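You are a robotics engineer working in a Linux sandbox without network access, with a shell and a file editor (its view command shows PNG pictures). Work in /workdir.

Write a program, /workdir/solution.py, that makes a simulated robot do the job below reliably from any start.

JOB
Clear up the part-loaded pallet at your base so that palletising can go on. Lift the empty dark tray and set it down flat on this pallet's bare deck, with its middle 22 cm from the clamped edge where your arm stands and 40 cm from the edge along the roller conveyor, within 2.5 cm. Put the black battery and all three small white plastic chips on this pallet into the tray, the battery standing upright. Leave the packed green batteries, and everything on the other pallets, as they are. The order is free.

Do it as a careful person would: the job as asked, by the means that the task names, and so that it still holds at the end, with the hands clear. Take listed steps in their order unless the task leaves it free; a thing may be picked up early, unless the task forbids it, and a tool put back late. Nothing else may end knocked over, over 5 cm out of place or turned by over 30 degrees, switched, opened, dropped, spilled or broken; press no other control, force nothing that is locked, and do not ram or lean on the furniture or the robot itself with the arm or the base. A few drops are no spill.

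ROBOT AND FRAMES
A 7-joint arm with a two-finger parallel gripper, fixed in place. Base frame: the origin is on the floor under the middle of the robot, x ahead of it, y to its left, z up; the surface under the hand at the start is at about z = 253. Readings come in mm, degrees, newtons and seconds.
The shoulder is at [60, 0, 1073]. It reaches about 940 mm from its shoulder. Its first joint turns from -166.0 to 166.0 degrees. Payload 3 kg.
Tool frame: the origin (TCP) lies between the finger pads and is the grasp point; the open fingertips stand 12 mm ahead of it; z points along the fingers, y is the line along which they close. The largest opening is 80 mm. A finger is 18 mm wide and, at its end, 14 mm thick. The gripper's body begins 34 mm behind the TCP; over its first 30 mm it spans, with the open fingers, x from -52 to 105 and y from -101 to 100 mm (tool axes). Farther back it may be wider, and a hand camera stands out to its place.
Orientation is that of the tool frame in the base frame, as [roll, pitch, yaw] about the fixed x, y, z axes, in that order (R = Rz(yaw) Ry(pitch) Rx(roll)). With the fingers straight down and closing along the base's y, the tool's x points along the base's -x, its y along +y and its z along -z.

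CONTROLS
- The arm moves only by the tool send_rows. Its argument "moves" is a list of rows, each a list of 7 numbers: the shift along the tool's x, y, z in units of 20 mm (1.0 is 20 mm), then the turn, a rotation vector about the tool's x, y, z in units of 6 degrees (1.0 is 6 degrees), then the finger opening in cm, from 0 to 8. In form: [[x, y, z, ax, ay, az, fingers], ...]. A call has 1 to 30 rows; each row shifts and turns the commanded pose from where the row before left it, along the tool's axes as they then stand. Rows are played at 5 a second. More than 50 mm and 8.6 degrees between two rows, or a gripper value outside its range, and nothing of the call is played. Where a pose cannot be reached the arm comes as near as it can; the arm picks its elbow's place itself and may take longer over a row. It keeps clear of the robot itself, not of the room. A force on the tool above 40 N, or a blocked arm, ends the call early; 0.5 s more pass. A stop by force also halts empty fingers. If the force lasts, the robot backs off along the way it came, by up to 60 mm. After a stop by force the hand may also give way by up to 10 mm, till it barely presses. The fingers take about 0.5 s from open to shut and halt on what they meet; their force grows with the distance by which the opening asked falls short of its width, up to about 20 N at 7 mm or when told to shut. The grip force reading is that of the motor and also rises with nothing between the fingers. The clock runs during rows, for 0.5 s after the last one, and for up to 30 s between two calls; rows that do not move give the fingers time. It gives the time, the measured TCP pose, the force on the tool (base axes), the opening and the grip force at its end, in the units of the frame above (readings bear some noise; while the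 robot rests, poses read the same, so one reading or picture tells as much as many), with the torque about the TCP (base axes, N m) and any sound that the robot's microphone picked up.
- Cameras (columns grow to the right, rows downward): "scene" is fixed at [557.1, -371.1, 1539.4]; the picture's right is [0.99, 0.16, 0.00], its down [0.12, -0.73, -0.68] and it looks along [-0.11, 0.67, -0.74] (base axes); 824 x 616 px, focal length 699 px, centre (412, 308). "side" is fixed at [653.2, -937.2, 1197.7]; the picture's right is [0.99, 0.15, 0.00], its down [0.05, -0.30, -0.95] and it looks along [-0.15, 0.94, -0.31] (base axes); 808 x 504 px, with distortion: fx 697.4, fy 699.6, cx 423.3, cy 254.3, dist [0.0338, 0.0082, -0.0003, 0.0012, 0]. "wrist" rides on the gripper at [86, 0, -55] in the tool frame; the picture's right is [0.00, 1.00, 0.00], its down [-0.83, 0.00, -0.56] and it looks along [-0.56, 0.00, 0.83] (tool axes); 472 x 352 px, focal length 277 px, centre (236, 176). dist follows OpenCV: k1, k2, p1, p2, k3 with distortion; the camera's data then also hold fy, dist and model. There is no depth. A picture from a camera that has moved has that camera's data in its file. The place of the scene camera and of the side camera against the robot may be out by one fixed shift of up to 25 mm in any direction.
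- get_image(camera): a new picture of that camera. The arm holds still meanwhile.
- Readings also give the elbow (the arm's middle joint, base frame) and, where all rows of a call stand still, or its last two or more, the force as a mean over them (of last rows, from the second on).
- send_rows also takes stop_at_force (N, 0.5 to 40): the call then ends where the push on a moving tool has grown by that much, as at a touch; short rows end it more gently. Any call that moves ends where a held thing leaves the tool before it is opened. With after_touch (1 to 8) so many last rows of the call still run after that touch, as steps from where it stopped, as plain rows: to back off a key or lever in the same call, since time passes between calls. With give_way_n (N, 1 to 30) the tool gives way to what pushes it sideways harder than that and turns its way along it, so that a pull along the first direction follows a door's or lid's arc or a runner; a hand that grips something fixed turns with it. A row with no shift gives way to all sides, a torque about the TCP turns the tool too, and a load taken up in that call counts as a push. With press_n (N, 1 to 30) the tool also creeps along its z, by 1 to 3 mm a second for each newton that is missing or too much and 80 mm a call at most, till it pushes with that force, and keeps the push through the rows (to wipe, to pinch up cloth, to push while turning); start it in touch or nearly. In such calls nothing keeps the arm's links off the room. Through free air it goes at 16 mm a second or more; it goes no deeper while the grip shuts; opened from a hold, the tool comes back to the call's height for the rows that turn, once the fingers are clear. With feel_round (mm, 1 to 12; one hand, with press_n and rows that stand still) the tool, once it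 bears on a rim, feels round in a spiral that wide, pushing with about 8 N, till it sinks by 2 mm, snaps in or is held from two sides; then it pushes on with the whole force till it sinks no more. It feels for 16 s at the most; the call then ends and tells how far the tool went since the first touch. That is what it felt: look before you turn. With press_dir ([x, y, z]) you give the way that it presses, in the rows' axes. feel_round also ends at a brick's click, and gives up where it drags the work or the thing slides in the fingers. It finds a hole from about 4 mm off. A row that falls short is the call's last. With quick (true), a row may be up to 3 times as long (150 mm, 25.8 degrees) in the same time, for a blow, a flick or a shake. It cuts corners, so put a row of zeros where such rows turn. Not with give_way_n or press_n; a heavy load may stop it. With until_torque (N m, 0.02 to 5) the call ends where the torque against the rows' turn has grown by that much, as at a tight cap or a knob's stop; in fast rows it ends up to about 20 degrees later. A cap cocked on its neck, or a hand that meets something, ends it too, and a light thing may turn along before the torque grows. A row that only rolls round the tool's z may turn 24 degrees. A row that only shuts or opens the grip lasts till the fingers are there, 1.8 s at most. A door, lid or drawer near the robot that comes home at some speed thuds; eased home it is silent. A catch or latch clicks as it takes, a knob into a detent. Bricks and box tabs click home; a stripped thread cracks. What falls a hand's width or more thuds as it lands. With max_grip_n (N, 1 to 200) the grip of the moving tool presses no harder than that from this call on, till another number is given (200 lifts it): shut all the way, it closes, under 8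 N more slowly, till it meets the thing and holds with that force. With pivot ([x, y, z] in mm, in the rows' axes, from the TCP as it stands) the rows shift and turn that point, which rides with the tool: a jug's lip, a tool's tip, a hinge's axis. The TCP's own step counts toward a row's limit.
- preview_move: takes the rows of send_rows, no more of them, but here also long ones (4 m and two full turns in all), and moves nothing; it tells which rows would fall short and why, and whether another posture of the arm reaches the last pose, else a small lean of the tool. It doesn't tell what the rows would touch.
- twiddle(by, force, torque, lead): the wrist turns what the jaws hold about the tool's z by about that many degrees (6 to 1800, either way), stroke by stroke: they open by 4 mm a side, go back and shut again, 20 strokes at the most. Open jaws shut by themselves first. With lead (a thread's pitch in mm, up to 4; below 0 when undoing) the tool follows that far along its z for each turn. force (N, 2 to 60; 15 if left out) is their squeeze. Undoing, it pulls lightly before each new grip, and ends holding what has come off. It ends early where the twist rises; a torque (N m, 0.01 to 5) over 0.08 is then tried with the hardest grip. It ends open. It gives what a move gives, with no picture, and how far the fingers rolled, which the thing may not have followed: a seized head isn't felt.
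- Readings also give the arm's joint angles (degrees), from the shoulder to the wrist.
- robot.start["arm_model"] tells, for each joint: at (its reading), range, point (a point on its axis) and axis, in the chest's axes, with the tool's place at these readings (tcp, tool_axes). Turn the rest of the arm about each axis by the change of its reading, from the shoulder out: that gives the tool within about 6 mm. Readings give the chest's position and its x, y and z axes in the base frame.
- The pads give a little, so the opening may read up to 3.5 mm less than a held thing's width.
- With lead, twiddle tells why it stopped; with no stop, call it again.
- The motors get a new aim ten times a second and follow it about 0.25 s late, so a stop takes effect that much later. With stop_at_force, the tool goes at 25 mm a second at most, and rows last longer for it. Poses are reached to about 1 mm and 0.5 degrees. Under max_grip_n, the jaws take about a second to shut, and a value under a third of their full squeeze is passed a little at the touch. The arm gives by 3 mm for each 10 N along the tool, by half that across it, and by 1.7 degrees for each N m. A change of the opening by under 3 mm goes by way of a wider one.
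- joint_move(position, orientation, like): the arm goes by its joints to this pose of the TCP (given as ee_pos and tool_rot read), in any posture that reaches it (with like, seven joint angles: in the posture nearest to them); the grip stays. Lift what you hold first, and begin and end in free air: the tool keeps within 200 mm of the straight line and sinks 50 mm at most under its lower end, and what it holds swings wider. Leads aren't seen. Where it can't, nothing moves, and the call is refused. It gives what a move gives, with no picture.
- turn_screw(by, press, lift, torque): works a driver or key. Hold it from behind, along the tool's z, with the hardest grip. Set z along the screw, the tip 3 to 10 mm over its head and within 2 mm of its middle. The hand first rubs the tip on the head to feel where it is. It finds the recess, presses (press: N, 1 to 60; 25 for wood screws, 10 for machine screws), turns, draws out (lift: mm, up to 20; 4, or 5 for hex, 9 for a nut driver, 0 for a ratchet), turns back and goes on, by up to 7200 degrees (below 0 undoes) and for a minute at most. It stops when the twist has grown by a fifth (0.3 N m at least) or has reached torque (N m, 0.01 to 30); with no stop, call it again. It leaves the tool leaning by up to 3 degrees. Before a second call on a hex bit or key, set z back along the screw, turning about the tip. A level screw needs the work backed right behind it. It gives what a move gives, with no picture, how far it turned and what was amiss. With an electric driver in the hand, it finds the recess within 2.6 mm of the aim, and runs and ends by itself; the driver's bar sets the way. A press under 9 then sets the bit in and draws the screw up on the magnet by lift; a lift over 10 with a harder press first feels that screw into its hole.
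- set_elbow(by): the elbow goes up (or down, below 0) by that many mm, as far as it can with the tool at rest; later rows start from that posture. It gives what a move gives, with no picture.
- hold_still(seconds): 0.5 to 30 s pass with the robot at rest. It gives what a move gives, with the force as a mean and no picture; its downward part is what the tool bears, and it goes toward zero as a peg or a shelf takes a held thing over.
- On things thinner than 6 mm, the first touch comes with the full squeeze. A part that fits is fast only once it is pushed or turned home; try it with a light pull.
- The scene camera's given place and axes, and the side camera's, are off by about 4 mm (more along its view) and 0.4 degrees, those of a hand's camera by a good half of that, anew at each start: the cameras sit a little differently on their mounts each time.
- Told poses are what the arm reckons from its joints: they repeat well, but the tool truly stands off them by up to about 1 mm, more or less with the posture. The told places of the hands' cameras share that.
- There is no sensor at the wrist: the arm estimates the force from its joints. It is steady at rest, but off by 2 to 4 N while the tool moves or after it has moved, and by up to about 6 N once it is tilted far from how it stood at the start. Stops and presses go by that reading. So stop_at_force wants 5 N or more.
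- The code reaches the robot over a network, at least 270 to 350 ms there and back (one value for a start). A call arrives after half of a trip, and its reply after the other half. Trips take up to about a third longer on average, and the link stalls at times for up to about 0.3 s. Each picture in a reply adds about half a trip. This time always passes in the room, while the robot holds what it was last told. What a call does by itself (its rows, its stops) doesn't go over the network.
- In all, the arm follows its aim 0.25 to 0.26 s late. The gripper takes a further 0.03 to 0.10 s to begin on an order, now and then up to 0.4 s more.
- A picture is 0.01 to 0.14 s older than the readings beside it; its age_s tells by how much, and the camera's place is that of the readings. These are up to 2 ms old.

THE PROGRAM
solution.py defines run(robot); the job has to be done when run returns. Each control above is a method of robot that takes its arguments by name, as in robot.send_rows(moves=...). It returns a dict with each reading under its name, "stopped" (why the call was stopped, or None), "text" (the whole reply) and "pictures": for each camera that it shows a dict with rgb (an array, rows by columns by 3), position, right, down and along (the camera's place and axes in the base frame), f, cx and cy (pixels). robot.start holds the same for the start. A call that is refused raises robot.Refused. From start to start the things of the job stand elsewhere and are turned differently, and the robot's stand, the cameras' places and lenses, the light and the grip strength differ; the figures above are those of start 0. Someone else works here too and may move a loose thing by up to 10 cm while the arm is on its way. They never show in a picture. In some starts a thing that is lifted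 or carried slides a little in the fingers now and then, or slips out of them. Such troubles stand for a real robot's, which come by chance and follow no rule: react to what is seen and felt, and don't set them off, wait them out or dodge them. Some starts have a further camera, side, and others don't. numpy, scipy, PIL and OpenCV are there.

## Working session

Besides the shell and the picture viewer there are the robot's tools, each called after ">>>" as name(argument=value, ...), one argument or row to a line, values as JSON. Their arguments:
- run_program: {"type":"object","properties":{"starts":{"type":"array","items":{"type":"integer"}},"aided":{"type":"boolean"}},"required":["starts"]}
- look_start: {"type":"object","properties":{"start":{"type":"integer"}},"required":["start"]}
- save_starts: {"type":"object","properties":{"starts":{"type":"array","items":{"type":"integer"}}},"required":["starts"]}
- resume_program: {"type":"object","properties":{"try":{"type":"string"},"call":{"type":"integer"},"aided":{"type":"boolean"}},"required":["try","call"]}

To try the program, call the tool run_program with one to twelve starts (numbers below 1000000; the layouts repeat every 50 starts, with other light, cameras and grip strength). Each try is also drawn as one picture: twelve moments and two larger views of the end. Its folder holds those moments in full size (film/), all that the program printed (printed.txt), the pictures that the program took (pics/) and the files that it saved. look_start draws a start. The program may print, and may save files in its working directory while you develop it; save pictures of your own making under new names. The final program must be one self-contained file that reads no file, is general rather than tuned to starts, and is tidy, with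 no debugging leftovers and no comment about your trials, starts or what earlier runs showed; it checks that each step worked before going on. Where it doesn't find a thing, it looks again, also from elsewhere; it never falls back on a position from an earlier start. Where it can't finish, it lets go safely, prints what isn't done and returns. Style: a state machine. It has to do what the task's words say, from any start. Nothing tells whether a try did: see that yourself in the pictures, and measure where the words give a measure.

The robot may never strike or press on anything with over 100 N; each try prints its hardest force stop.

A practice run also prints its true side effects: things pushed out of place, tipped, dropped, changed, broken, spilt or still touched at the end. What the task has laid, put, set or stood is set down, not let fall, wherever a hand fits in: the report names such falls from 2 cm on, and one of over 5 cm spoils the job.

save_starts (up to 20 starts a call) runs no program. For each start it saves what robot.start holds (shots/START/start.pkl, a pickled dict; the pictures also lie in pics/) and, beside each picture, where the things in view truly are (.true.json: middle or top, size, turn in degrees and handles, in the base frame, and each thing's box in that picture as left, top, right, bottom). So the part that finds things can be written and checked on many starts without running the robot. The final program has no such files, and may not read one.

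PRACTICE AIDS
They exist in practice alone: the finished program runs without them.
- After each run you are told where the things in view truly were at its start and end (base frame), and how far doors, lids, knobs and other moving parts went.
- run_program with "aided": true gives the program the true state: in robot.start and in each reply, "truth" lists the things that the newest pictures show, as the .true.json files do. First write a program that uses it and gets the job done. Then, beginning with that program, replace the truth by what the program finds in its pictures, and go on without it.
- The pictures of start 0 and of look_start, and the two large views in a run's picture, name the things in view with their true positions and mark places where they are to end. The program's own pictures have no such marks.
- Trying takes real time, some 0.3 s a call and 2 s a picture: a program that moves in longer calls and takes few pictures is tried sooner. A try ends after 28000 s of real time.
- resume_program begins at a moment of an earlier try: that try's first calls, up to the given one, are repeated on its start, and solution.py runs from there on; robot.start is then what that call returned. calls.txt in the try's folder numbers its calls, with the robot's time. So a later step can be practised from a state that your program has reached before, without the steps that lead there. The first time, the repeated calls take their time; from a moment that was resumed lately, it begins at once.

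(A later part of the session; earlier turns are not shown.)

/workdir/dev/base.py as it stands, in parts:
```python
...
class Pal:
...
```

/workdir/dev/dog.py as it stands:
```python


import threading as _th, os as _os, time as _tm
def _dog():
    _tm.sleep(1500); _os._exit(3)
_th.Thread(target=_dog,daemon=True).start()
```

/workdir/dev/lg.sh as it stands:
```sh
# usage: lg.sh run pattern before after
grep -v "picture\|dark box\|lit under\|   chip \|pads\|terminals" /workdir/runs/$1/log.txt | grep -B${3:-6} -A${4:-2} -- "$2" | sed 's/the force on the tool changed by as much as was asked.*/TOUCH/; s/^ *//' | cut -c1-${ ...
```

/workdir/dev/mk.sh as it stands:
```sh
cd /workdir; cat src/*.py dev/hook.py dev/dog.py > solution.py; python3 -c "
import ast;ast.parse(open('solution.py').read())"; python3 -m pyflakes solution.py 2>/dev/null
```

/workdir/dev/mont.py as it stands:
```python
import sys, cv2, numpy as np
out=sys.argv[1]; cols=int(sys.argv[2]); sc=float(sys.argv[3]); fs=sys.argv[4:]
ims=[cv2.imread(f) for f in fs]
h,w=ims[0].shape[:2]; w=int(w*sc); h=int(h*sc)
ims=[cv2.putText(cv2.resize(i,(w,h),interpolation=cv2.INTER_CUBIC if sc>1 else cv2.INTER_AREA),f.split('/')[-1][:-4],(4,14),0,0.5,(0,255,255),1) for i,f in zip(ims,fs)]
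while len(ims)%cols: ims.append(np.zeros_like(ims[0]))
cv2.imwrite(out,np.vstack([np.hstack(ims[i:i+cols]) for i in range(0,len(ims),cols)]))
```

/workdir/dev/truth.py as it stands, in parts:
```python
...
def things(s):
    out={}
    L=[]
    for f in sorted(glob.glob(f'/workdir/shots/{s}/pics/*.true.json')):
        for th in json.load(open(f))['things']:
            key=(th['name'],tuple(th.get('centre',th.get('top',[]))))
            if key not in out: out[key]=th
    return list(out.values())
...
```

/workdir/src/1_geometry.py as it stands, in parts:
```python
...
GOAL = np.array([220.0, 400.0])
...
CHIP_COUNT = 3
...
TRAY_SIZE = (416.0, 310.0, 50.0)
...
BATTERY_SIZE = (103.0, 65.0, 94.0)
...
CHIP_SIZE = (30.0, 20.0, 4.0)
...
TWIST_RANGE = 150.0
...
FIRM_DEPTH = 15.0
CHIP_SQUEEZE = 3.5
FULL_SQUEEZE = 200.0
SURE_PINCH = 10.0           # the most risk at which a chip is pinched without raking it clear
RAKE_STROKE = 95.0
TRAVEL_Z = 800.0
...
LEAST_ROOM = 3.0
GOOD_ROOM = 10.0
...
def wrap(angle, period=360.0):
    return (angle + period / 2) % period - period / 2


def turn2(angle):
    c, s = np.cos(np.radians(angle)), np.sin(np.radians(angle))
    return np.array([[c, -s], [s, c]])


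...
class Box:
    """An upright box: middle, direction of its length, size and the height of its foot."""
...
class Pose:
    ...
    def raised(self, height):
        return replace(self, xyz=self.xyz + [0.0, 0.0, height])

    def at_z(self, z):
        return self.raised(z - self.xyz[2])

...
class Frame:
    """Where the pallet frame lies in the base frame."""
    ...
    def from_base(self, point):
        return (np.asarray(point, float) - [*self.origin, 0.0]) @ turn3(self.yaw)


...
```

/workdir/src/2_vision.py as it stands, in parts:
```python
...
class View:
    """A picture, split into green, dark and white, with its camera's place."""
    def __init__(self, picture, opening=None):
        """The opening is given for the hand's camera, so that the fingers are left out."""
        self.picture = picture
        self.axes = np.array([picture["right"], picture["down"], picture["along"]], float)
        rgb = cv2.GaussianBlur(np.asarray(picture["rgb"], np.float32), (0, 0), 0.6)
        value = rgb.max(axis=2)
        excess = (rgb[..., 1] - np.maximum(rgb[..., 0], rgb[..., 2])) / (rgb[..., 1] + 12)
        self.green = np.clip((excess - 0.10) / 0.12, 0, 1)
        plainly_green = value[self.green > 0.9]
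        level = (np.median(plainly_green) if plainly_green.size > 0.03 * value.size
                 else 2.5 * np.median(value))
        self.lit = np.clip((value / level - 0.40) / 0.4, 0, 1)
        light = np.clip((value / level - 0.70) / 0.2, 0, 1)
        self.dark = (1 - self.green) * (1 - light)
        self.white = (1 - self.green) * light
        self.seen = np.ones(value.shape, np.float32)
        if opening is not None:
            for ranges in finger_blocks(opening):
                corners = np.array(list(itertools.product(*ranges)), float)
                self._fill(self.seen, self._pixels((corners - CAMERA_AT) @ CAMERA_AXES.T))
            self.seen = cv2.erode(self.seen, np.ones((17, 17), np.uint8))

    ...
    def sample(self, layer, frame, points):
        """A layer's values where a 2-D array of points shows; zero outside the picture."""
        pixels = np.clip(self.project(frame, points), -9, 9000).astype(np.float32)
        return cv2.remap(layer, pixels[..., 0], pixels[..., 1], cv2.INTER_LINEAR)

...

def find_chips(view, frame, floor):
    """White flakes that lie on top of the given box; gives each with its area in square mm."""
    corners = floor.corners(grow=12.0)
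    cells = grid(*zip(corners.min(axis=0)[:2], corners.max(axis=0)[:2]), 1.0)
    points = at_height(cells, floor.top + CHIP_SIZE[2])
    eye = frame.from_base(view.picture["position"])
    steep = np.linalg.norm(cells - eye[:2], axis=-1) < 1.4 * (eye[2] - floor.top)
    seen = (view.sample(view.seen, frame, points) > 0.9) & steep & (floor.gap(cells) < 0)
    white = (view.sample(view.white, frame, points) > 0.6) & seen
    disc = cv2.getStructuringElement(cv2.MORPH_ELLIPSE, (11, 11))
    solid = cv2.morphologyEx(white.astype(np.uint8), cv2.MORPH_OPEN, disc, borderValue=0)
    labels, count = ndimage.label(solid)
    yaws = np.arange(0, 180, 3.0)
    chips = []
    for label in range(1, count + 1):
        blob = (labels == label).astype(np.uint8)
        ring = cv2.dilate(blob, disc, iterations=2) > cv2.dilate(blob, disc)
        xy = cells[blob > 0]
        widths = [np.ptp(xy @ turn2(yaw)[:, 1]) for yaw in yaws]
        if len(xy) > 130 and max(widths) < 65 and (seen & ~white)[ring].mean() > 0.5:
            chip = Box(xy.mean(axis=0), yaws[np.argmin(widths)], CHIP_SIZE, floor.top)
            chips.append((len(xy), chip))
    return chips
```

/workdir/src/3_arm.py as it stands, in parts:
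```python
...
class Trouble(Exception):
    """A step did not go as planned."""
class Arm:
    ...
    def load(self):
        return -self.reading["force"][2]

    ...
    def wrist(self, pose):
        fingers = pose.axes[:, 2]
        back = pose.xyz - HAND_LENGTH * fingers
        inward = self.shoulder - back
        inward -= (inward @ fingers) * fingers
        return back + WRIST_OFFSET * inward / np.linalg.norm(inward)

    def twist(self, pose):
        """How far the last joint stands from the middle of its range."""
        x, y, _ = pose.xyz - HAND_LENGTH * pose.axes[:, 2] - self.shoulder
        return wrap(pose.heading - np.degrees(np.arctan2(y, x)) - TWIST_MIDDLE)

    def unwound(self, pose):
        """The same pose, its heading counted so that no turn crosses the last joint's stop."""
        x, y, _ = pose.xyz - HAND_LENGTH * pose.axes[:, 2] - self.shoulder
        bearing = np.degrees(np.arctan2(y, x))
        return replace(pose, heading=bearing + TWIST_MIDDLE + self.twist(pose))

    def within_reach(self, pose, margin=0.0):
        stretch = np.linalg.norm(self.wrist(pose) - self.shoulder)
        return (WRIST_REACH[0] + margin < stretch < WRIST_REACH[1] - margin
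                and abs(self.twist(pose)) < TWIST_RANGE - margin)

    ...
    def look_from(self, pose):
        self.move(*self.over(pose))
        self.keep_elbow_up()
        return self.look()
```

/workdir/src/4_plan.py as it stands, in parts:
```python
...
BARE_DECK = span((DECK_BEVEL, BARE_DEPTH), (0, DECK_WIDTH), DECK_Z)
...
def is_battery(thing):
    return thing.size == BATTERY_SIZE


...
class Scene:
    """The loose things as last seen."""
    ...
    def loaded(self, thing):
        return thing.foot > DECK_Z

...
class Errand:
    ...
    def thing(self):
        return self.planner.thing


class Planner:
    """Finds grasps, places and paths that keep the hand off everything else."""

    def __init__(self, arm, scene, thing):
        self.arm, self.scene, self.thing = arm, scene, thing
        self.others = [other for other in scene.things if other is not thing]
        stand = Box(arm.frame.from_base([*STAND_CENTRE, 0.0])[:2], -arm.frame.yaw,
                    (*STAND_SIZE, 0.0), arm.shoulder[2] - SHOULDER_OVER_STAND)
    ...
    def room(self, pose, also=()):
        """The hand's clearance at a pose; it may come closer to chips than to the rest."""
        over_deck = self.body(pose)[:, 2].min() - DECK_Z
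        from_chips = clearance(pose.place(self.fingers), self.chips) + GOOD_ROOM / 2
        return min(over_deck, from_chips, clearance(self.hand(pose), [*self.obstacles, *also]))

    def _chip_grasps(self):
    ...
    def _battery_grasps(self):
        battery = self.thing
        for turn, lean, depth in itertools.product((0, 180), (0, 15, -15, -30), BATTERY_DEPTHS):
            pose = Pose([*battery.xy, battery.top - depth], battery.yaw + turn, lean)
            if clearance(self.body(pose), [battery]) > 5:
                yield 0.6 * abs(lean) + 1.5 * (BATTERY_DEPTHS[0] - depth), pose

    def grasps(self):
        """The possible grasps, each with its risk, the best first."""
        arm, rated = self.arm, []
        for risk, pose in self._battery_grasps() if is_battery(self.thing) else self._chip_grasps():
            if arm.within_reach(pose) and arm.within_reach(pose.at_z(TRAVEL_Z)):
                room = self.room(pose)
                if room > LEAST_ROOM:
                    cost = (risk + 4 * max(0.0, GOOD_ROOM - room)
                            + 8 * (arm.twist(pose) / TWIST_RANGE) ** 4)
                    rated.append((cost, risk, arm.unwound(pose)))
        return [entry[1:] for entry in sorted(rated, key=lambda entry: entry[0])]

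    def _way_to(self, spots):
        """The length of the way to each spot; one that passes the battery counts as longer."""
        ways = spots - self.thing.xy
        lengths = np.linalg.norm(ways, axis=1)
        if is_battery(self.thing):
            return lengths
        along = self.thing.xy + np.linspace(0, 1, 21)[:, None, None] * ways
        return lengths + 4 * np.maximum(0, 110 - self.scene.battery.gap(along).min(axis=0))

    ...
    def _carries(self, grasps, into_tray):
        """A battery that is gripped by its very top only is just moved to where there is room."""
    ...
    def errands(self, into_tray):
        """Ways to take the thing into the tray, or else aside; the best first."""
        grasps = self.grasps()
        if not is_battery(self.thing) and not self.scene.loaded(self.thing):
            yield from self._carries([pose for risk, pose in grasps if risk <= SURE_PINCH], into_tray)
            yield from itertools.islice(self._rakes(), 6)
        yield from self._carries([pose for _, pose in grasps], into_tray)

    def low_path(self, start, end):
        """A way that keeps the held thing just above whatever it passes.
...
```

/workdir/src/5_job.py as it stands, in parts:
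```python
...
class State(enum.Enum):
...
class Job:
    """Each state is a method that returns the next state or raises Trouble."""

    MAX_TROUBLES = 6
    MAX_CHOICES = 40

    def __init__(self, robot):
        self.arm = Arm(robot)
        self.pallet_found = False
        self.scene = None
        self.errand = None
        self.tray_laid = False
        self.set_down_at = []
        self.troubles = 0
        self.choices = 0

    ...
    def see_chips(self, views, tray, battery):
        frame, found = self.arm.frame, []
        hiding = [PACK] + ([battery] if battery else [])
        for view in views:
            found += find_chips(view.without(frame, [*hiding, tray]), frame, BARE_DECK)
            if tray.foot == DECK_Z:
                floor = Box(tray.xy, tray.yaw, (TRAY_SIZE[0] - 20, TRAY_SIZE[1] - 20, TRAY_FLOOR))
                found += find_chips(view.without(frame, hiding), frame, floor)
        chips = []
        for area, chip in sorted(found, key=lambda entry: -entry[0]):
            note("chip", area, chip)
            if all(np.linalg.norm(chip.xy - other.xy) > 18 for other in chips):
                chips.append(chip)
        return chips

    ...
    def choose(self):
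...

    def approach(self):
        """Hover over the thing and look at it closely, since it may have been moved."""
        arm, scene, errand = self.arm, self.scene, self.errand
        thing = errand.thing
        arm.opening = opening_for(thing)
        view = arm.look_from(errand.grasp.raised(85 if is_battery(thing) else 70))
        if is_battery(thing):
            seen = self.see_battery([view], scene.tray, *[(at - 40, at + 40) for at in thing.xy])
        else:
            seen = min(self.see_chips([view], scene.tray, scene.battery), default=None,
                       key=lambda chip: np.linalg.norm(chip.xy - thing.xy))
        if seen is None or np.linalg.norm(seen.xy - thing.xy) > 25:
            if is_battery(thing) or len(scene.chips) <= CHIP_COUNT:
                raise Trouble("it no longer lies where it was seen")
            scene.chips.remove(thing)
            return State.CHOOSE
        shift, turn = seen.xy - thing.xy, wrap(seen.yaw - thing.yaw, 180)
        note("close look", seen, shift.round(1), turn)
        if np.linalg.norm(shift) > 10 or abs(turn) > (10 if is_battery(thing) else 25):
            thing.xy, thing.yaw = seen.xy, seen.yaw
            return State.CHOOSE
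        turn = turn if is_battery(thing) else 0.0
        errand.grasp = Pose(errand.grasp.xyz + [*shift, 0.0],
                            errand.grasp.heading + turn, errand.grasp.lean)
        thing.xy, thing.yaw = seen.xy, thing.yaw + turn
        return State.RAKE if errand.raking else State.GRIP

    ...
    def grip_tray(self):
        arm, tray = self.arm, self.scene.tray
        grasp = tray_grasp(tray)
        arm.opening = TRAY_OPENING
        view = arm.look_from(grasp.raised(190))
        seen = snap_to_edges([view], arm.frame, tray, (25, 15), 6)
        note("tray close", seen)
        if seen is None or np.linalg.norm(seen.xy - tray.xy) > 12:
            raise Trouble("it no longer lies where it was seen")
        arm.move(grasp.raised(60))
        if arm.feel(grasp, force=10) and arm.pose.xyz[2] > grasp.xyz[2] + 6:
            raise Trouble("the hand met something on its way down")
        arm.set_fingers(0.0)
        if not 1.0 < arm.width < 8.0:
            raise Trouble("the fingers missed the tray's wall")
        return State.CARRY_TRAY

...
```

```bash
cd /workdir && cat > dev/t8.py <<'E'
import sys,time,pickle,glob; sys.path.insert(0,'/workdir/dev')
exec(''.join(open(f).read() for f in sorted(glob.glob('/workdir/src/*.py'))))
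from truth import things
from base import Pal
from multiprocessing import Pool
def note(*a): pass
_p=print
def print(*a): pass
class R: 
    class Refused(Exception): pass
    def preview_move(s,moves): return {}
def one(s):
    ths=things(s); Pl=Pal(ths); r=R(); r.start=pickle.load(open(f'/workdir/shots/{s}/start.pkl','rb')); j=Job(r); f=j.arm.frame=Frame(Pl.o[:2],Pl.yaw)
    B=lambda n,size,foot=620.:[Box(f.from_base(t['centre'])[:2],t['yaw']-f.yaw,size,foot) for t in ths if t['name']==n]
    sc=j.scene=Scene(B('dark tray',TRAY_SIZE,705.)[0],B('battery',BATTERY_SIZE)[0],B('plastic chip',CHIP_SIZE)); out=f'{s:2d} '; t0=time.time()
    for _ in range(20):
        try: st=j.choose()
        except Trouble as t: out+=f'TROUBLE {t} {[x.xy.round() for x in sc.loose]}'; break
        if st is State.DONE: break
        if st is State.GRIP_TRAY: sc.tray=Box(GOAL,90.,TRAY_SIZE); j.tray_laid=True; out+='T '; continue
        e=j.errand; th=e.thing; n='B' if is_battery(th) else 'c'
        if e.raking:
            out+=f'R({th.xy[0]:.0f},{th.xy[1]:.0f}>{e.target.xy[0]:.0f},{e.target.xy[1]:.0f} l{e.grasp.lean} r{e.planner.room(e.grasp):.0f}) '
        else:
            skew=abs(wrap(e.grasp.heading-th.yaw,180)); room=e.planner.room(e.grasp); path=e.planner.low_path(e.grasp,e.release); top=max(p.xyz[2] for p in path)-e.grasp.xyz[2]
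            odd=e.grasp.lean or skew>45 or room<6 or (n=='B' and e.grasp.xyz[2]>689) or (n=='c' and top>70)
            out+=n+('>' if sc.loaded(e.target) else 'p')+(f'({th.xy[0]:.0f},{th.xy[1]:.0f} l{e.grasp.lean} s{skew:.0f} r{room:.0f} z{e.grasp.xyz[2]:.0f} up{top:.0f}) ' if odd else ' ')
            j.set_down_at.append(e.target.xy)
        th.xy,th.yaw,th.foot=e.target.xy,e.target.yaw,e.target.foot
    return out+f'{time.time()-t0:.0f}s'
if __name__=='__main__':
    for o in Pool(4).map(one,range(38)): _p(o)
E
nproc; OMP_NUM_THREADS=1 timeout 500 python3 dev/t8.py
```

```text
2
 0 cp Bp cp(42,584 l10 s0 r20 z633 up58) T c> c> B> c> 8s
 1 cp T c> B> c> R(337,891>253,905 l18 r8) c> 8s
 2 cp cp T c> c> B> c> 8s
 3 cp cp T c> c> B> c> 6s
 4 cp cp T c> B> c> c> 8s
 5 cp T c> B> c> c> 6s
 6 cp Bp cp T c> c> B> R(331,897>246,897 l10 r5) c> 8s
 7 cp cp T c> c> B> c> 7s
 8 cp Bp T c> B> c> c> 6s
 9 cp T c> B> c> c> 6s
10 R(316,500>231,500 l0 r6) cp cp T c> B> c> c> 9s
11 cp T c> Bp(52,809 l0 s0 r6 z712 up18) B> c>(33,698 l-10 s0 r27 z633 up63) R(379,914>294,914 l-37 r7) c> 9s
12 cp T c> c> B> c> 5s
13 cp cp T c> c> B> c> 5s
14 cp T c> B> c> c> 4s
15 cp cp T c> B> c> R(336,915>253,930 l18 r8) c> 9s
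16 cp cp T c> B> c> c> 7s
17 cp cp T B> c> c> c> 6s
18 Bp cp T c> c>(348,714 l0 s20 r3 z632 up63) B> c> 6s
19 cp cp T c> c> B> c> 6s
20 cp cp T c> c> B> c> 7s
21 Bp cp T c> B> c> c> 5s
22 Bp cp cp(114,298 l0 s0 r40 z632 up106) T c> B> c> c> 7s
23 cp cp T c> c> B> c> 5s
24 cp Bp cp T c> B> c> c> 5s
25 R(358,627>274,612 l26 r9) cp cp T c> c> B> c> 6s
26 cp cp T c> c> B> c> 5s
27 cp cp T c> c> c> B> 5s
28 R(350,582>266,597 l26 r9) cp cp T c> c> Bp(341,804 l0 s0 r8 z705 up29) c> B> 9s
29 cp cp T c> c> B> c> 7s
30 cp cp T c> B> c> c> 5s
31 Bp cp T B> c> c> c>(356,982 l0 s40 r3 z632 up77) 6s
32 cp Bp cp(90,521 l0 s0 r46 z632 up106) T c> B> c> R(362,958>278,943 l-37 r5) c> 9s
33 Bp cp T c> B> c> R(27,863>112,863 l-37 r5) c> 6s
34 cp T c> c> B> c> 4s
35 Bp cp T c> c> B> c> 6s
36 Bp cp T c> R(359,832>274,832 l-25 r7) c> B> c> 6s
37 cp T c> c> B> c> 5s
```

```bash
cd /workdir && python3 - <<'E'
import sys; sys.path.insert(0,'dev'); from ed import *
sub(G,'SURE_PINCH = 10.0           # the most risk at which','SURE_PINCH = 15.0           # the highest cost at which')
cut(P,'    def grasps(self):','    def _way_to','''    def grasps(self):
        """The possible grasps, each with its cost, the best first."""
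        arm, rated = self.arm, []
        for cost, pose in self._battery_grasps() if is_battery(self.thing) else self._chip_grasps():
            if arm.within_reach(pose) and arm.within_reach(pose.at_z(TRAVEL_Z)):
                room = self.room(pose)
                cost += 4 * max(0.0, GOOD_ROOM - room) + 8 * (arm.twist(pose) / TWIST_RANGE) ** 4
                if room > LEAST_ROOM:
                    rated.append((cost, arm.unwound(pose)))
        return sorted(rated, key=lambda entry: entry[0])

''')
sub(P,'''            yield from self._carries([pose for risk, pose in grasps if risk <= SURE_PINCH], into_tray)
''','''            sure = [pose for cost, pose in grasps if cost <= SURE_PINCH]
            yield from self._carries(sure, into_tray)
''')
sub(J,'MAX_TROUBLES = 6','MAX_TROUBLES = 8')
sub(J,'MAX_CHOICES = 40','MAX_CHOICES = 32')
E
sh dev/mk.sh; sed -n 108,116p runs/015_start18/calls.txt | cut -c1-120
```

```text
108 241.4 s send_rows
109 244.4 s send_rows
110 248.0 s send_rows
111 249.9 s send_rows
112 256.8 s send_rows
113 260.3 s send_rows
114 262.1 s send_rows
115 263.8 s send_rows
116 266.9 s send_rows
```

>>> run_program(
  starts=[11,18,28,31,32,33],
  aided=true,
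)

```text
start 11: the program ran to its end; ended at 554 s after 227 calls; force stops 0; side effects: none; picture: runs/018_start11/film.png
truly, at the start (base frame, mm): dark tray middle [785.0, 432.0, 730.0], turned -45.0 degrees; near left pallet top [547.0, 146.0, 620.0], turned -45.0 degrees; plastic chip middle [293.0, 178.0, 622.0], turned 0.0 degrees; plastic chip middle [736.0, 56.0, 622.0], turned 108.0 degrees; plastic chip middle [385.0, 575.0, 622.0], turned 169.0 degrees; battery middle [228.0, 270.0, 667.0], turned -37.0 degrees
truly, at the end (base frame, mm): dark tray middle [636.0, 101.0, 645.0], turned -45.0 degrees; near left pallet top [547.0, 146.0, 620.0], turned -45.0 degrees; plastic chip middle [464.0, 157.0, 626.0], turned -22.0 degrees; plastic chip middle [551.0, 241.0, 626.0], turned 131.0 degrees; plastic chip middle [385.0, 575.0, 622.0], turned 169.0 degrees; battery middle [639.0, 100.0, 671.0], turned -36.0 degrees; light green battery middle [429.0, 621.0, 662.0], turned -45.0 degrees; light green battery middle [510.0, 540.0, 662.0], turned -45.0 degrees; light green battery middle [480.0, 670.0, 662.0], turned -45.0 degrees; light green battery middle [561.0, 589.0, 662.0], turned -45.0 degrees; light green battery middle [530.0, 721.0, 662.0], turned -45.0 degrees; light green battery middle [611.0, 640.0, 662.0], turned -45.0 degrees; light green battery middle [591.0, 459.0, 662.0], turned -45.0 degrees; light green battery middle [642.0, 509.0, 662.0], turned -45.0 degrees; light green battery middle [581.0, 770.0, 662.0], turned -45.0 degrees; light green battery middle [662.0, 689.0, 662.0], turned -45.0 degrees
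truly, parts that move: pallet clamp slides from 0 (shut) to 45 (open) mm: -0.2 at the start, -0.2 to -0.2 on the way, -0.2 at the end
CARRY: a move was cut short: stopped in row 18: the held thing left the tool; the commanded pose is now the measured one
GRIP: the fingers missed it
APPROACH: it no longer lies where it was seen
APPROACH: it no longer lies where it was seen
APPROACH: it no longer lies where it was seen
APPROACH: it no longer lies where it was seen
APPROACH: it no longer lies where it was seen
APPROACH: it no longer lies where it was seen
Not done: putting 1 of the chips into the tray
troubles 8 t 553.9

start 18: the program ran to its end; ended at 392 s after 167 calls; force stops 0; side effects: none; picture: runs/018_start18/film.png
truly, at the start (base frame, mm): dark tray middle [714.0, 502.0, 730.0], turned -45.0 degrees; near left pallet top [477.0, 217.0, 620.0], turned -45.0 degrees; plastic chip middle [435.0, 483.0, 622.0], turned 20.0 degrees; plastic chip middle [371.0, 151.0, 622.0], turned 106.0 degrees; plastic chip middle [130.0, 446.0, 622.0], turned -45.0 degrees; battery middle [428.0, 310.0, 667.0], turned -54.0 degrees; pallet clamp middle [83.0, 309.0, 581.0], slid to -0.2 (shut 0.0, open 45.0)
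truly, at the end (base frame, mm): dark tray middle [564.0, 172.0, 645.0], turned -45.0 degrees; near left pallet top [477.0, 217.0, 620.0], turned -45.0 degrees; plastic chip middle [507.0, 287.0, 626.0], turned 116.0 degrees; plastic chip middle [623.0, 3.0, 626.0], turned 136.0 degrees; plastic chip middle [407.0, 243.0, 626.0], turned -43.0 degrees; battery middle [564.0, 175.0, 671.0], turned -55.0 degrees
truly, parts that move: pallet clamp slides from 0 (shut) to 45 (open) mm: -0.2 at the start, -0.2 to -0.2 on the way, -0.2 at the end
GRIP: the fingers missed it
The tray is in its place and holds the battery and all the chips.
troubles 1 t 391.0

start 28: the program ran to its end; ended at 414 s after 181 calls; force stops 0; side effects: none; picture: runs/018_start28/film.png
truly, at the start (base frame, mm): dark tray middle [714.0, 502.0, 730.0], turned -45.0 degrees; near left pallet top [477.0, 217.0, 620.0], turned -45.0 degrees; plastic chip middle [529.0, 391.0, 622.0], turned 112.0 degrees; plastic chip middle [668.0, -69.0, 622.0], turned 29.0 degrees; plastic chip middle [305.0, 461.0, 622.0], turned 71.0 degrees; battery middle [366.0, 542.0, 667.0], turned -21.0 degrees; pallet clamp middle [535.0, -143.0, 581.0], slid to -0.2 (shut 0.0, open 45.0)
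truly, at the end (base frame, mm): dark tray middle [563.0, 169.0, 645.0], turned -45.0 degrees; near left pallet top [477.0, 217.0, 620.0], turned -45.0 degrees; plastic chip middle [418.0, 255.0, 626.0], turned 152.0 degrees; plastic chip middle [622.0, -4.0, 626.0], turned -18.0 degrees; plastic chip middle [461.0, 297.0, 626.0], turned 138.0 degrees; battery middle [557.0, 170.0, 671.0], turned -21.0 degrees
truly, parts that move: pallet clamp slides from 0 (shut) to 45 (open) mm: -0.2 at the start, -0.2 to -0.2 on the way, -0.2 at the end
The tray is in its place and holds the battery and all the chips.
troubles 0 t 413.4

start 31: the program ran to its end; ended at 426 s after 175 calls; force stops 0; side effects: none; picture: runs/018_start31/film.png
truly, at the start (base frame, mm): dark tray middle [714.0, 502.0, 730.0], turned -45.0 degrees; near left pallet top [477.0, 216.0, 620.0], turned -45.0 degrees; plastic chip middle [299.0, 457.0, 622.0], turned 56.0 degrees; plastic chip middle [471.0, 148.0, 622.0], turned 22.0 degrees; plastic chip middle [251.0, 677.0, 622.0], turned -57.0 degrees; battery middle [332.0, 330.0, 667.0], turned -1.0 degrees; light green battery middle [602.0, 449.0, 662.0], turned -45.0 degrees; light green battery middle [520.0, 529.0, 662.0], turned -45.0 degrees
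truly, at the end (base frame, mm): dark tray middle [562.0, 168.0, 645.0], turned -45.0 degrees; near left pallet top [477.0, 216.0, 620.0], turned -45.0 degrees; plastic chip middle [489.0, 320.0, 626.0], turned -37.0 degrees; plastic chip middle [615.0, -3.0, 626.0], turned -17.0 degrees; plastic chip middle [388.0, 222.0, 626.0], turned -59.0 degrees; battery middle [560.0, 167.0, 671.0], turned -1.0 degrees
truly, parts that move: pallet clamp slides from 0 (shut) to 45 (open) mm: -0.2 at the start, -0.2 to -0.2 on the way, -0.2 at the end
CARRY: a move was cut short: stopped in row 27: the held thing left the tool; the commanded pose is now the measured one
CARRY: a move was cut short: stopped in row 11: the held thing left the tool; the commanded pose is now the measured one
The tray is in its place and holds the battery and all the chips.
troubles 2 t 425.1

start 32: the program ran to its end; ended at 444 s after 183 calls; force stops 0; side effects: none; picture: runs/018_start32/film.png
truly, at the start (base frame, mm): dark tray middle [749.0, 467.0, 730.0], turned -45.0 degrees; near left pallet top [512.0, 181.0, 620.0], turned -45.0 degrees; plastic chip middle [424.0, 128.0, 622.0], turned 161.0 degrees; plastic chip middle [660.0, 118.0, 622.0], turned 96.0 degrees; plastic chip middle [307.0, 629.0, 622.0], turned 171.0 degrees; battery middle [426.0, 257.0, 667.0], turned -7.0 degrees
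truly, at the end (base frame, mm): dark tray middle [599.0, 134.0, 645.0], turned -45.0 degrees; near left pallet top [512.0, 181.0, 620.0], turned -45.0 degrees; plastic chip middle [428.0, 188.0, 626.0], turned -42.0 degrees; plastic chip middle [670.0, -22.0, 626.0], turned 115.0 degrees; plastic chip middle [527.0, 288.0, 626.0], turned 155.0 degrees; battery middle [596.0, 132.0, 671.0], turned -7.0 degrees
truly, parts that move: pallet clamp slides from 0 (shut) to 45 (open) mm: -0.2 at the start, -0.2 to -0.2 on the way, -0.2 at the end
The tray is in its place and holds the battery and all the chips.
troubles 0 t 443.5

start 33: the program ran to its end; ended at 387 s after 164 calls; force stops 0; side effects: none; picture: runs/018_start33/film.png
truly, at the start (base frame, mm): dark tray middle [749.0, 538.0, 730.0], turned -45.0 degrees; near left pallet top [512.0, 252.0, 620.0], turned -45.0 degrees; plastic chip middle [137.0, 396.0, 622.0], turned 159.0 degrees; plastic chip middle [423.0, 149.0, 622.0], turned 126.0 degrees; plastic chip middle [372.0, 601.0, 622.0], turned 13.0 degrees; battery middle [473.0, 412.0, 667.0], turned -157.0 degrees; pallet clamp middle [571.0, -108.0, 581.0], slid to -0.2 (shut 0.0, open 45.0)
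truly, at the end (base frame, mm): dark tray middle [602.0, 210.0, 645.0], turned -45.0 degrees; near left pallet top [512.0, 252.0, 620.0], turned -45.0 degrees; plastic chip middle [494.0, 326.0, 626.0], turned 156.0 degrees; plastic chip middle [662.0, 42.0, 626.0], turned 126.0 degrees; plastic chip middle [569.0, 382.0, 626.0], turned 3.0 degrees; battery middle [603.0, 214.0, 671.0], turned -156.0 degrees
truly, parts that move: pallet clamp slides from 0 (shut) to 45 (open) mm: -0.2 at the start, -0.2 to -0.2 on the way, -0.2 at the end
The tray is in its place and holds the battery and all the chips.
troubles 0 t 386.6
```

>>> resume_program(
  try="015_start18",
  call=113,
  aided=true,
)

```text
start 18: the program ran to its end; ended at 467 s after 103 calls; force stops 0; side effects: chip tipped; chip was dropped, not set down; plastic chip was let fall 10 cm into its place; picture: runs/019_start18/film.png
truly, at the start (base frame, mm): dark tray middle [714.0, 502.0, 730.0], turned -45.0 degrees; near left pallet top [477.0, 217.0, 620.0], turned -45.0 degrees; plastic chip middle [435.0, 483.0, 622.0], turned 20.0 degrees; plastic chip middle [371.0, 151.0, 622.0], turned 106.0 degrees; plastic chip middle [130.0, 446.0, 622.0], turned -45.0 degrees; battery middle [428.0, 310.0, 667.0], turned -54.0 degrees; pallet clamp middle [83.0, 309.0, 581.0], slid to -0.2 (shut 0.0, open 45.0)
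truly, at the end (base frame, mm): dark tray middle [564.0, 170.0, 645.0], turned -45.0 degrees; near left pallet top [477.0, 217.0, 620.0], turned -45.0 degrees; plastic chip middle [663.0, 170.0, 626.0], turned 166.0 degrees; plastic chip middle [247.0, 318.0, 622.0], turned 83.0 degrees; plastic chip middle [130.0, 446.0, 622.0], turned -45.0 degrees; battery middle [347.0, 501.0, 667.0], turned -100.0 degrees; light green battery middle [763.0, 287.0, 662.0], turned -45.0 degrees; light green battery middle [844.0, 206.0, 662.0], turned -45.0 degrees; light green battery middle [682.0, 368.0, 662.0], turned -45.0 degrees; light green battery middle [814.0, 336.0, 662.0], turned -45.0 degrees; light green battery middle [895.0, 255.0, 662.0], turned -45.0 degrees; light green battery middle [733.0, 417.0, 662.0], turned -45.0 degrees; light green battery middle [925.0, 125.0, 662.0], turned -45.0 degrees; light green battery middle [601.0, 449.0, 662.0], turned -45.0 degrees; light green battery middle [864.0, 387.0, 662.0], turned -45.0 degrees; light green battery middle [945.0, 306.0, 662.0], turned -45.0 degrees
truly, parts that move: pallet clamp slides from 0 (shut) to 45 (open) mm: -0.2 at the start, -0.2 to -0.2 on the way, -0.2 at the end
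APPROACH: it no longer lies where it was seen
APPROACH: it no longer lies where it was seen
APPROACH: it no longer lies where it was seen
APPROACH: it no longer lies where it was seen
APPROACH: it no longer lies where it was seen
APPROACH: it no longer lies where it was seen
APPROACH: it no longer lies where it was seen
APPROACH: it no longer lies where it was seen
Not done: standing the battery in the tray; putting 2 of the chips into the tray
troubles 8 t 466.4
```

```bash
cd /workdir; ls runs | tail -8
```

```text
017_start4
018_start11
018_start18
018_start28
018_start31
018_start32
018_start33
019_start18
```

```bash
cd /workdir; echo "--- 11"; sh dev/lg.sh 018_start11 "PRINT [CG]" 5 0 150; sh dev/lg.sh 018_start11 "PRINT A" 2 0 | tail -3; echo "--- 19"; sh dev/lg.sh 019_start18 "errand\|joint_move" 0 0 | grep -v '^--' | head -5; echo "--- 31";  sh dev/lg.sh 018_start31 "PRINT C" 5 0 130; echo "--- 18"; sh dev/lg.sh 018_start18 "PRINT G" 5 0 130; grep -c joint_move runs/018*/log.txt
python3 dev/mont.py /tmp/m.png 2 1.0 $(ls runs/018_start11/pics/*wrist.png | tail -1) $(ls runs/019_start18/pics/*wrist.png | tail -1)
```

```text
--- 11
TRUE plastic chip [260.1 298.6 622. ] 65 tilt 1 tcp [260. 300. 632.] w 16.80
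== carry call 21 t=38.0 Pose([260.5 299.8 632.5] h57 l-0) w 16.80 F [0.2, -0.2, -0.7] q [ -7  68  13  82 -23  33 -84]
TRUE plastic chip [260.1 298.6 633. ] 65 tilt 2 tcp [260. 300. 644.] w 16.80
TRUE plastic chip [260.3 472.6 622. ] 65 tilt 0 tcp [260. 543. 645.] w 0.00
# 23 send_rows [260.3 543.4 645.3] F [-1.0, 1.3, -0.1] w 0.00 stopped in row 18: the held thing left the tool; the commanded pose is now the measured 
PRINT CARRY: a move was cut short: stopped in row 18: the held thing left the tool; the commanded pose is now the measured one
--
errand  Box([ 33.3 700.4] 135 z620) Pose([ 32.4 701.4 633.4] h-45 l-10) room 26.32 -> Box([180.3 561.7] 112 z623) Pose([179.8 563.  642.4] h-68 l-10)
close look Box([ 33.8 697.1] 129 z620) [ 0.5 -3.3] -6.00
== grip call 128 t=292.1 Pose([ 32.7 700.6 704.1] h-45 l-10) w 44.10 F [0.8, 0.3, -0.2] q [ 21  28  11 162  -2  -1  33]
TRUE plastic chip [ 84.5 634.7 622. ] -46 tilt 0 tcp [ 33. 698. 639.] w 44.10
# 131 send_rows [ 33.4 697.6 633.9] F [-0.1, 0.0, -0.8] w 44.10 stopped in row 7: TOUCH
PRINT GRIP: the fingers missed it
== approach call 224 t=538.1 Pose([ 169.7  279.9 1059.8] h-0 l-24) w 80.00 F [0.5, 1.0, -2.3] q [ 16  27 -17  82  -9  89 -43]
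errand RAKE Box([381.7 916.4] 117 z620) Pose([384.8 916.4 634.7] h180 l-25) room 6.69 -> Box([296.7 916.4] 117 z620) Pose([289.8 916.4 634.7] h180 l-25)
PRINT APPROACH: it no longer lies where it was seen
--- 19
errand  Box([223.3 402.5] 261 z623) Pose([223.3 402.5 691. ] h81 l0) room 55.00 -> Box([300. 790.] 216 z620) Pose([300. 790. 688.] h36 l0)
errand  Box([291.8 330.7] 126 z623) Pose([291.8 330.7 635. ] h-14 l0) room 15.00 -> Box([200.  70.] 104 z620) Pose([200.  70. 634.] h-36 l0)
errand  Box([292.1 330.9] 126 z623) Pose([292.1 330.9 635. ] h-14 l0) room 15.00 -> Box([200.  70.] 104 z620) Pose([200.  70. 634.] h-37 l0)
errand  Box([291.7 331. ] 126 z623) Pose([291.7 331.  635. ] h-14 l0) room 15.00 -> Box([200.  70.] 104 z620) Pose([200.  70. 634.] h-37 l0)
errand  Box([291.8 330.5] 126 z623) Pose([291.8 330.5 635. ] h-14 l0) room 15.00 -> Box([200.  70.] 104 z620) Pose([200.  70. 634.] h-36 l0)
--- 31
# 39 send_rows [140.6 449.8 632.5] F [1.5, -1.5, 1.7] w 44.10 stopped in row 7: TOUCH
== carry call 40 t=83.8 Pose([140.5 449.9 632.5] h-27 l-0) w 17.10 F [1.9, -2.2, 2.0] q [ 20  47   1 136   9  -3  -6]
TRUE plastic chip [141.1 448.9 634. ] -23 tilt 1 tcp [141. 450. 644.] w 17.10
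TRUE plastic chip [139.3  70.6 622. ] -44 tilt 0 tcp [139.  70. 646.] w 0.00
# 42 send_rows [139.4  70.  645.7] F [0.4, 0.1, 1.1] w 0.00 stopped in row 27: the held thing left the tool; the commanded pose is
PRINT CARRY: a move was cut short: stopped in row 27: the held thing left the tool; the commanded pose is now the measured one
--
TRUE plastic chip [239.7 788.4 622. ] 4 tilt 0 tcp [237. 789. 632.] w 16.90
== carry call 113 t=273.8 Pose([236.8 789.2 632.5] h-0 l0) w 16.90 F [-0.1, -1.6, 1.0] q [ 50  52   7 120 -34  10  44]
TRUE plastic chip [240.4 789.1 633. ] 4 tilt 0 tcp [237. 790. 644.] w 16.90
TRUE plastic chip [251.8 719.9 622. ] -12 tilt 0 tcp [260. 656. 695.] w 0.00
# 115 send_rows [260.2 656.3 694.8] F [-0.3, -2.0, -0.5] w 0.00 stopped in row 11: the held thing left the tool; the commanded pos
PRINT CARRY: a move was cut short: stopped in row 11: the held thing left the tool; the commanded pose is now the measured one
--- 18
errand  Box([ 70.6 522.8] 54 z620) Pose([ 70.6 522.8 632. ] h54 l0) room 41.14 -> Box([100.  90.] 54 z620) Pose([100.  90. 634.] h
close look Box([ 69.8 523. ] 57 z620) [-0.8  0.2] 3.00
== grip call 36 t=69.3 Pose([ 71.1 525.1 701.1] h54 l0) w 44.10 F [-0.1, 0.2, 0.6] q [  25   33   11  153   49   -8 -113]
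TRUE plastic chip [106.1 436.8 622. ] 70 tilt 0 tcp [ 69. 524. 637.] w 44.10
# 39 send_rows [ 70.6 523.2 632.4] F [0.5, -0.9, -0.3] w 44.10 stopped in row 9: TOUCH
PRINT GRIP: the fingers missed it
runs/018_start11/log.txt:0
runs/018_start18/log.txt:3
runs/018_start28/log.txt:1
runs/018_start31/log.txt:0
runs/018_start32/log.txt:1
runs/018_start33/log.txt:0
```

View /tmp/m.png

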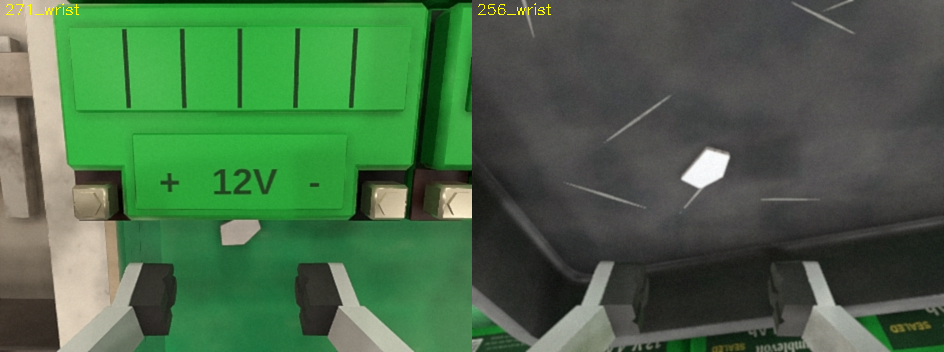

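```bash
cd /workdir && python3 - <<'E'
import sys; sys.path.insert(0,'dev'); from ed import *
sub(G,'CHIP_SQUEEZE = 3.5','CHIP_SQUEEZE = 6.0')
sub(V,'''        value = rgb.max(axis=2)
''','''        self.value = value = rgb.max(axis=2)
''')
sub(V,'''def find_chips(view, frame, floor):
    """White flakes that lie on top of the given box; gives each with its area in square mm."""
''','''def find_chips(view, frame, floor, contrast):
    """Flakes on top of the given box that are not green and so many times as bright as it.

    Gives each with its area in square mm.
    """
''')
sub(V,'''    white = (view.sample(view.white, frame, points) > 0.6) & seen
''','''    if not seen.any():
        return []
    value, green = (view.sample(layer, frame, points) for layer in (view.value, view.green))
    white = (value > contrast * np.median(value[seen])) & (green < 0.4) & seen
''')
sub(J,'frame, BARE_DECK)','frame, BARE_DECK, 0.82)')
sub(J,'hiding), frame, floor)','hiding), frame, floor, 2.0)')
sub(P,'''        return self.planner.thing

''','''        return self.planner.thing

    @property
    def hover(self):
        """Where to look at the thing from; a backward rake would have the camera behind a wall."""
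        share = 0.7 if self.raking and self.grasp.lean < 0 else 0.0
        pose = replace(self.grasp, xyz=(1 - share) * self.grasp.xyz + share * self.release.xyz)
        return pose.raised(85 if is_battery(self.thing) else 70)

''')
sub(J,'arm.look_from(errand.grasp.raised(85 if is_battery(thing) else 70))','arm.look_from(errand.hover)')
sub(J,'''            if is_battery(thing) or len(scene.chips) <= CHIP_COUNT:
                raise Trouble("it no longer lies where it was seen")
            scene.chips.remove(thing)
            return State.CHOOSE
''','''            if not is_battery(thing) and len(scene.chips) > CHIP_COUNT:
                scene.chips.remove(thing)
                return State.CHOOSE
            self.doubt(thing)
            seen = thing
''')
sub(J,'''    def approach(self):''','''    def doubt(self, thing):
        """A close look has missed the thing: survey again, and believe two surveys that agree."""
        last, self.doubted_at = self.doubted_at, thing.xy
        if last is None or np.linalg.norm(thing.xy - last) > 8:
            raise Trouble("it no longer lies where it was seen")

    def approach(self):''')
sub(J,'''        if seen is None or np.linalg.norm(seen.xy - tray.xy) > 12:
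            raise Trouble("it no longer lies where it was seen")
''','''        if seen is None or np.linalg.norm(seen.xy - tray.xy) > 12:
            self.doubt(tray)
''')
sub(J,'''        self.tray_laid = False
        self.set_down_at = []
''','''        self.tray_laid = False
        self.set_down_at = []
        self.doubted_at = None
''')
E
sh dev/mk.sh
cat > dev/t9.py <<'E'
# replay find_chips on saved pictures
import sys,glob,json; exec(''.join(open(f).read() for f in sorted(glob.glob('/workdir/src/*.py'))))
from PIL import Image
def note(*a): pass
def load(p,w):
    d=json.load(open(p[:-4]+'.json')); d=d.get('camera',d) if 'position' not in d else d; d['rgb']=np.array(Image.open(p).convert('RGB')); return View(d,w)
f=Frame(np.array([477.,217])-turn2(45)@[190,496],45.)
v=load(sorted(glob.glob('/workdir/runs/019_start18/pics/*wrist.png'))[-1],44)
print(find_chips(v,f,Box(GOAL,90.,(396,290,3)),2.0))
E
python3 dev/t9.py
```

```text
[(424, Box(xy=array([290.58962264, 329.52122642]), yaw=np.float64(126.0), size=(30.0, 20.0, 4.0), foot=623.0))]
```

>>> resume_program(
  try="015_start18",
  call=113,
  aided=true,
)

```text
start 18: the program ran to its end; ended at 609 s after 155 calls; force stops 0; side effects: chip tipped; picture: runs/020_start18/film.png
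truly, at the start (base frame, mm): dark tray middle [714.0, 502.0, 730.0], turned -45.0 degrees; near left pallet top [477.0, 217.0, 620.0], turned -45.0 degrees; plastic chip middle [435.0, 483.0, 622.0], turned 20.0 degrees; plastic chip middle [371.0, 151.0, 622.0], turned 106.0 degrees; plastic chip middle [130.0, 446.0, 622.0], turned -45.0 degrees; battery middle [428.0, 310.0, 667.0], turned -54.0 degrees; pallet clamp middle [83.0, 309.0, 581.0], slid to -0.2 (shut 0.0, open 45.0)
truly, at the end (base frame, mm): dark tray middle [566.0, 170.0, 645.0], turned -45.0 degrees; near left pallet top [477.0, 217.0, 620.0], turned -45.0 degrees; plastic chip middle [664.0, 45.0, 626.0], turned 153.0 degrees; plastic chip middle [396.0, 199.0, 626.0], turned 83.0 degrees; plastic chip middle [424.0, 257.0, 626.0], turned -45.0 degrees; battery middle [567.0, 171.0, 671.0], turned -101.0 degrees
truly, parts that move: pallet clamp slides from 0 (shut) to 45 (open) mm: -0.2 at the start, -0.2 to -0.2 on the way, -0.2 at the end
GRIP: the fingers missed it
The tray is in its place and holds the battery and all the chips.
troubles 1 t 608.8
```

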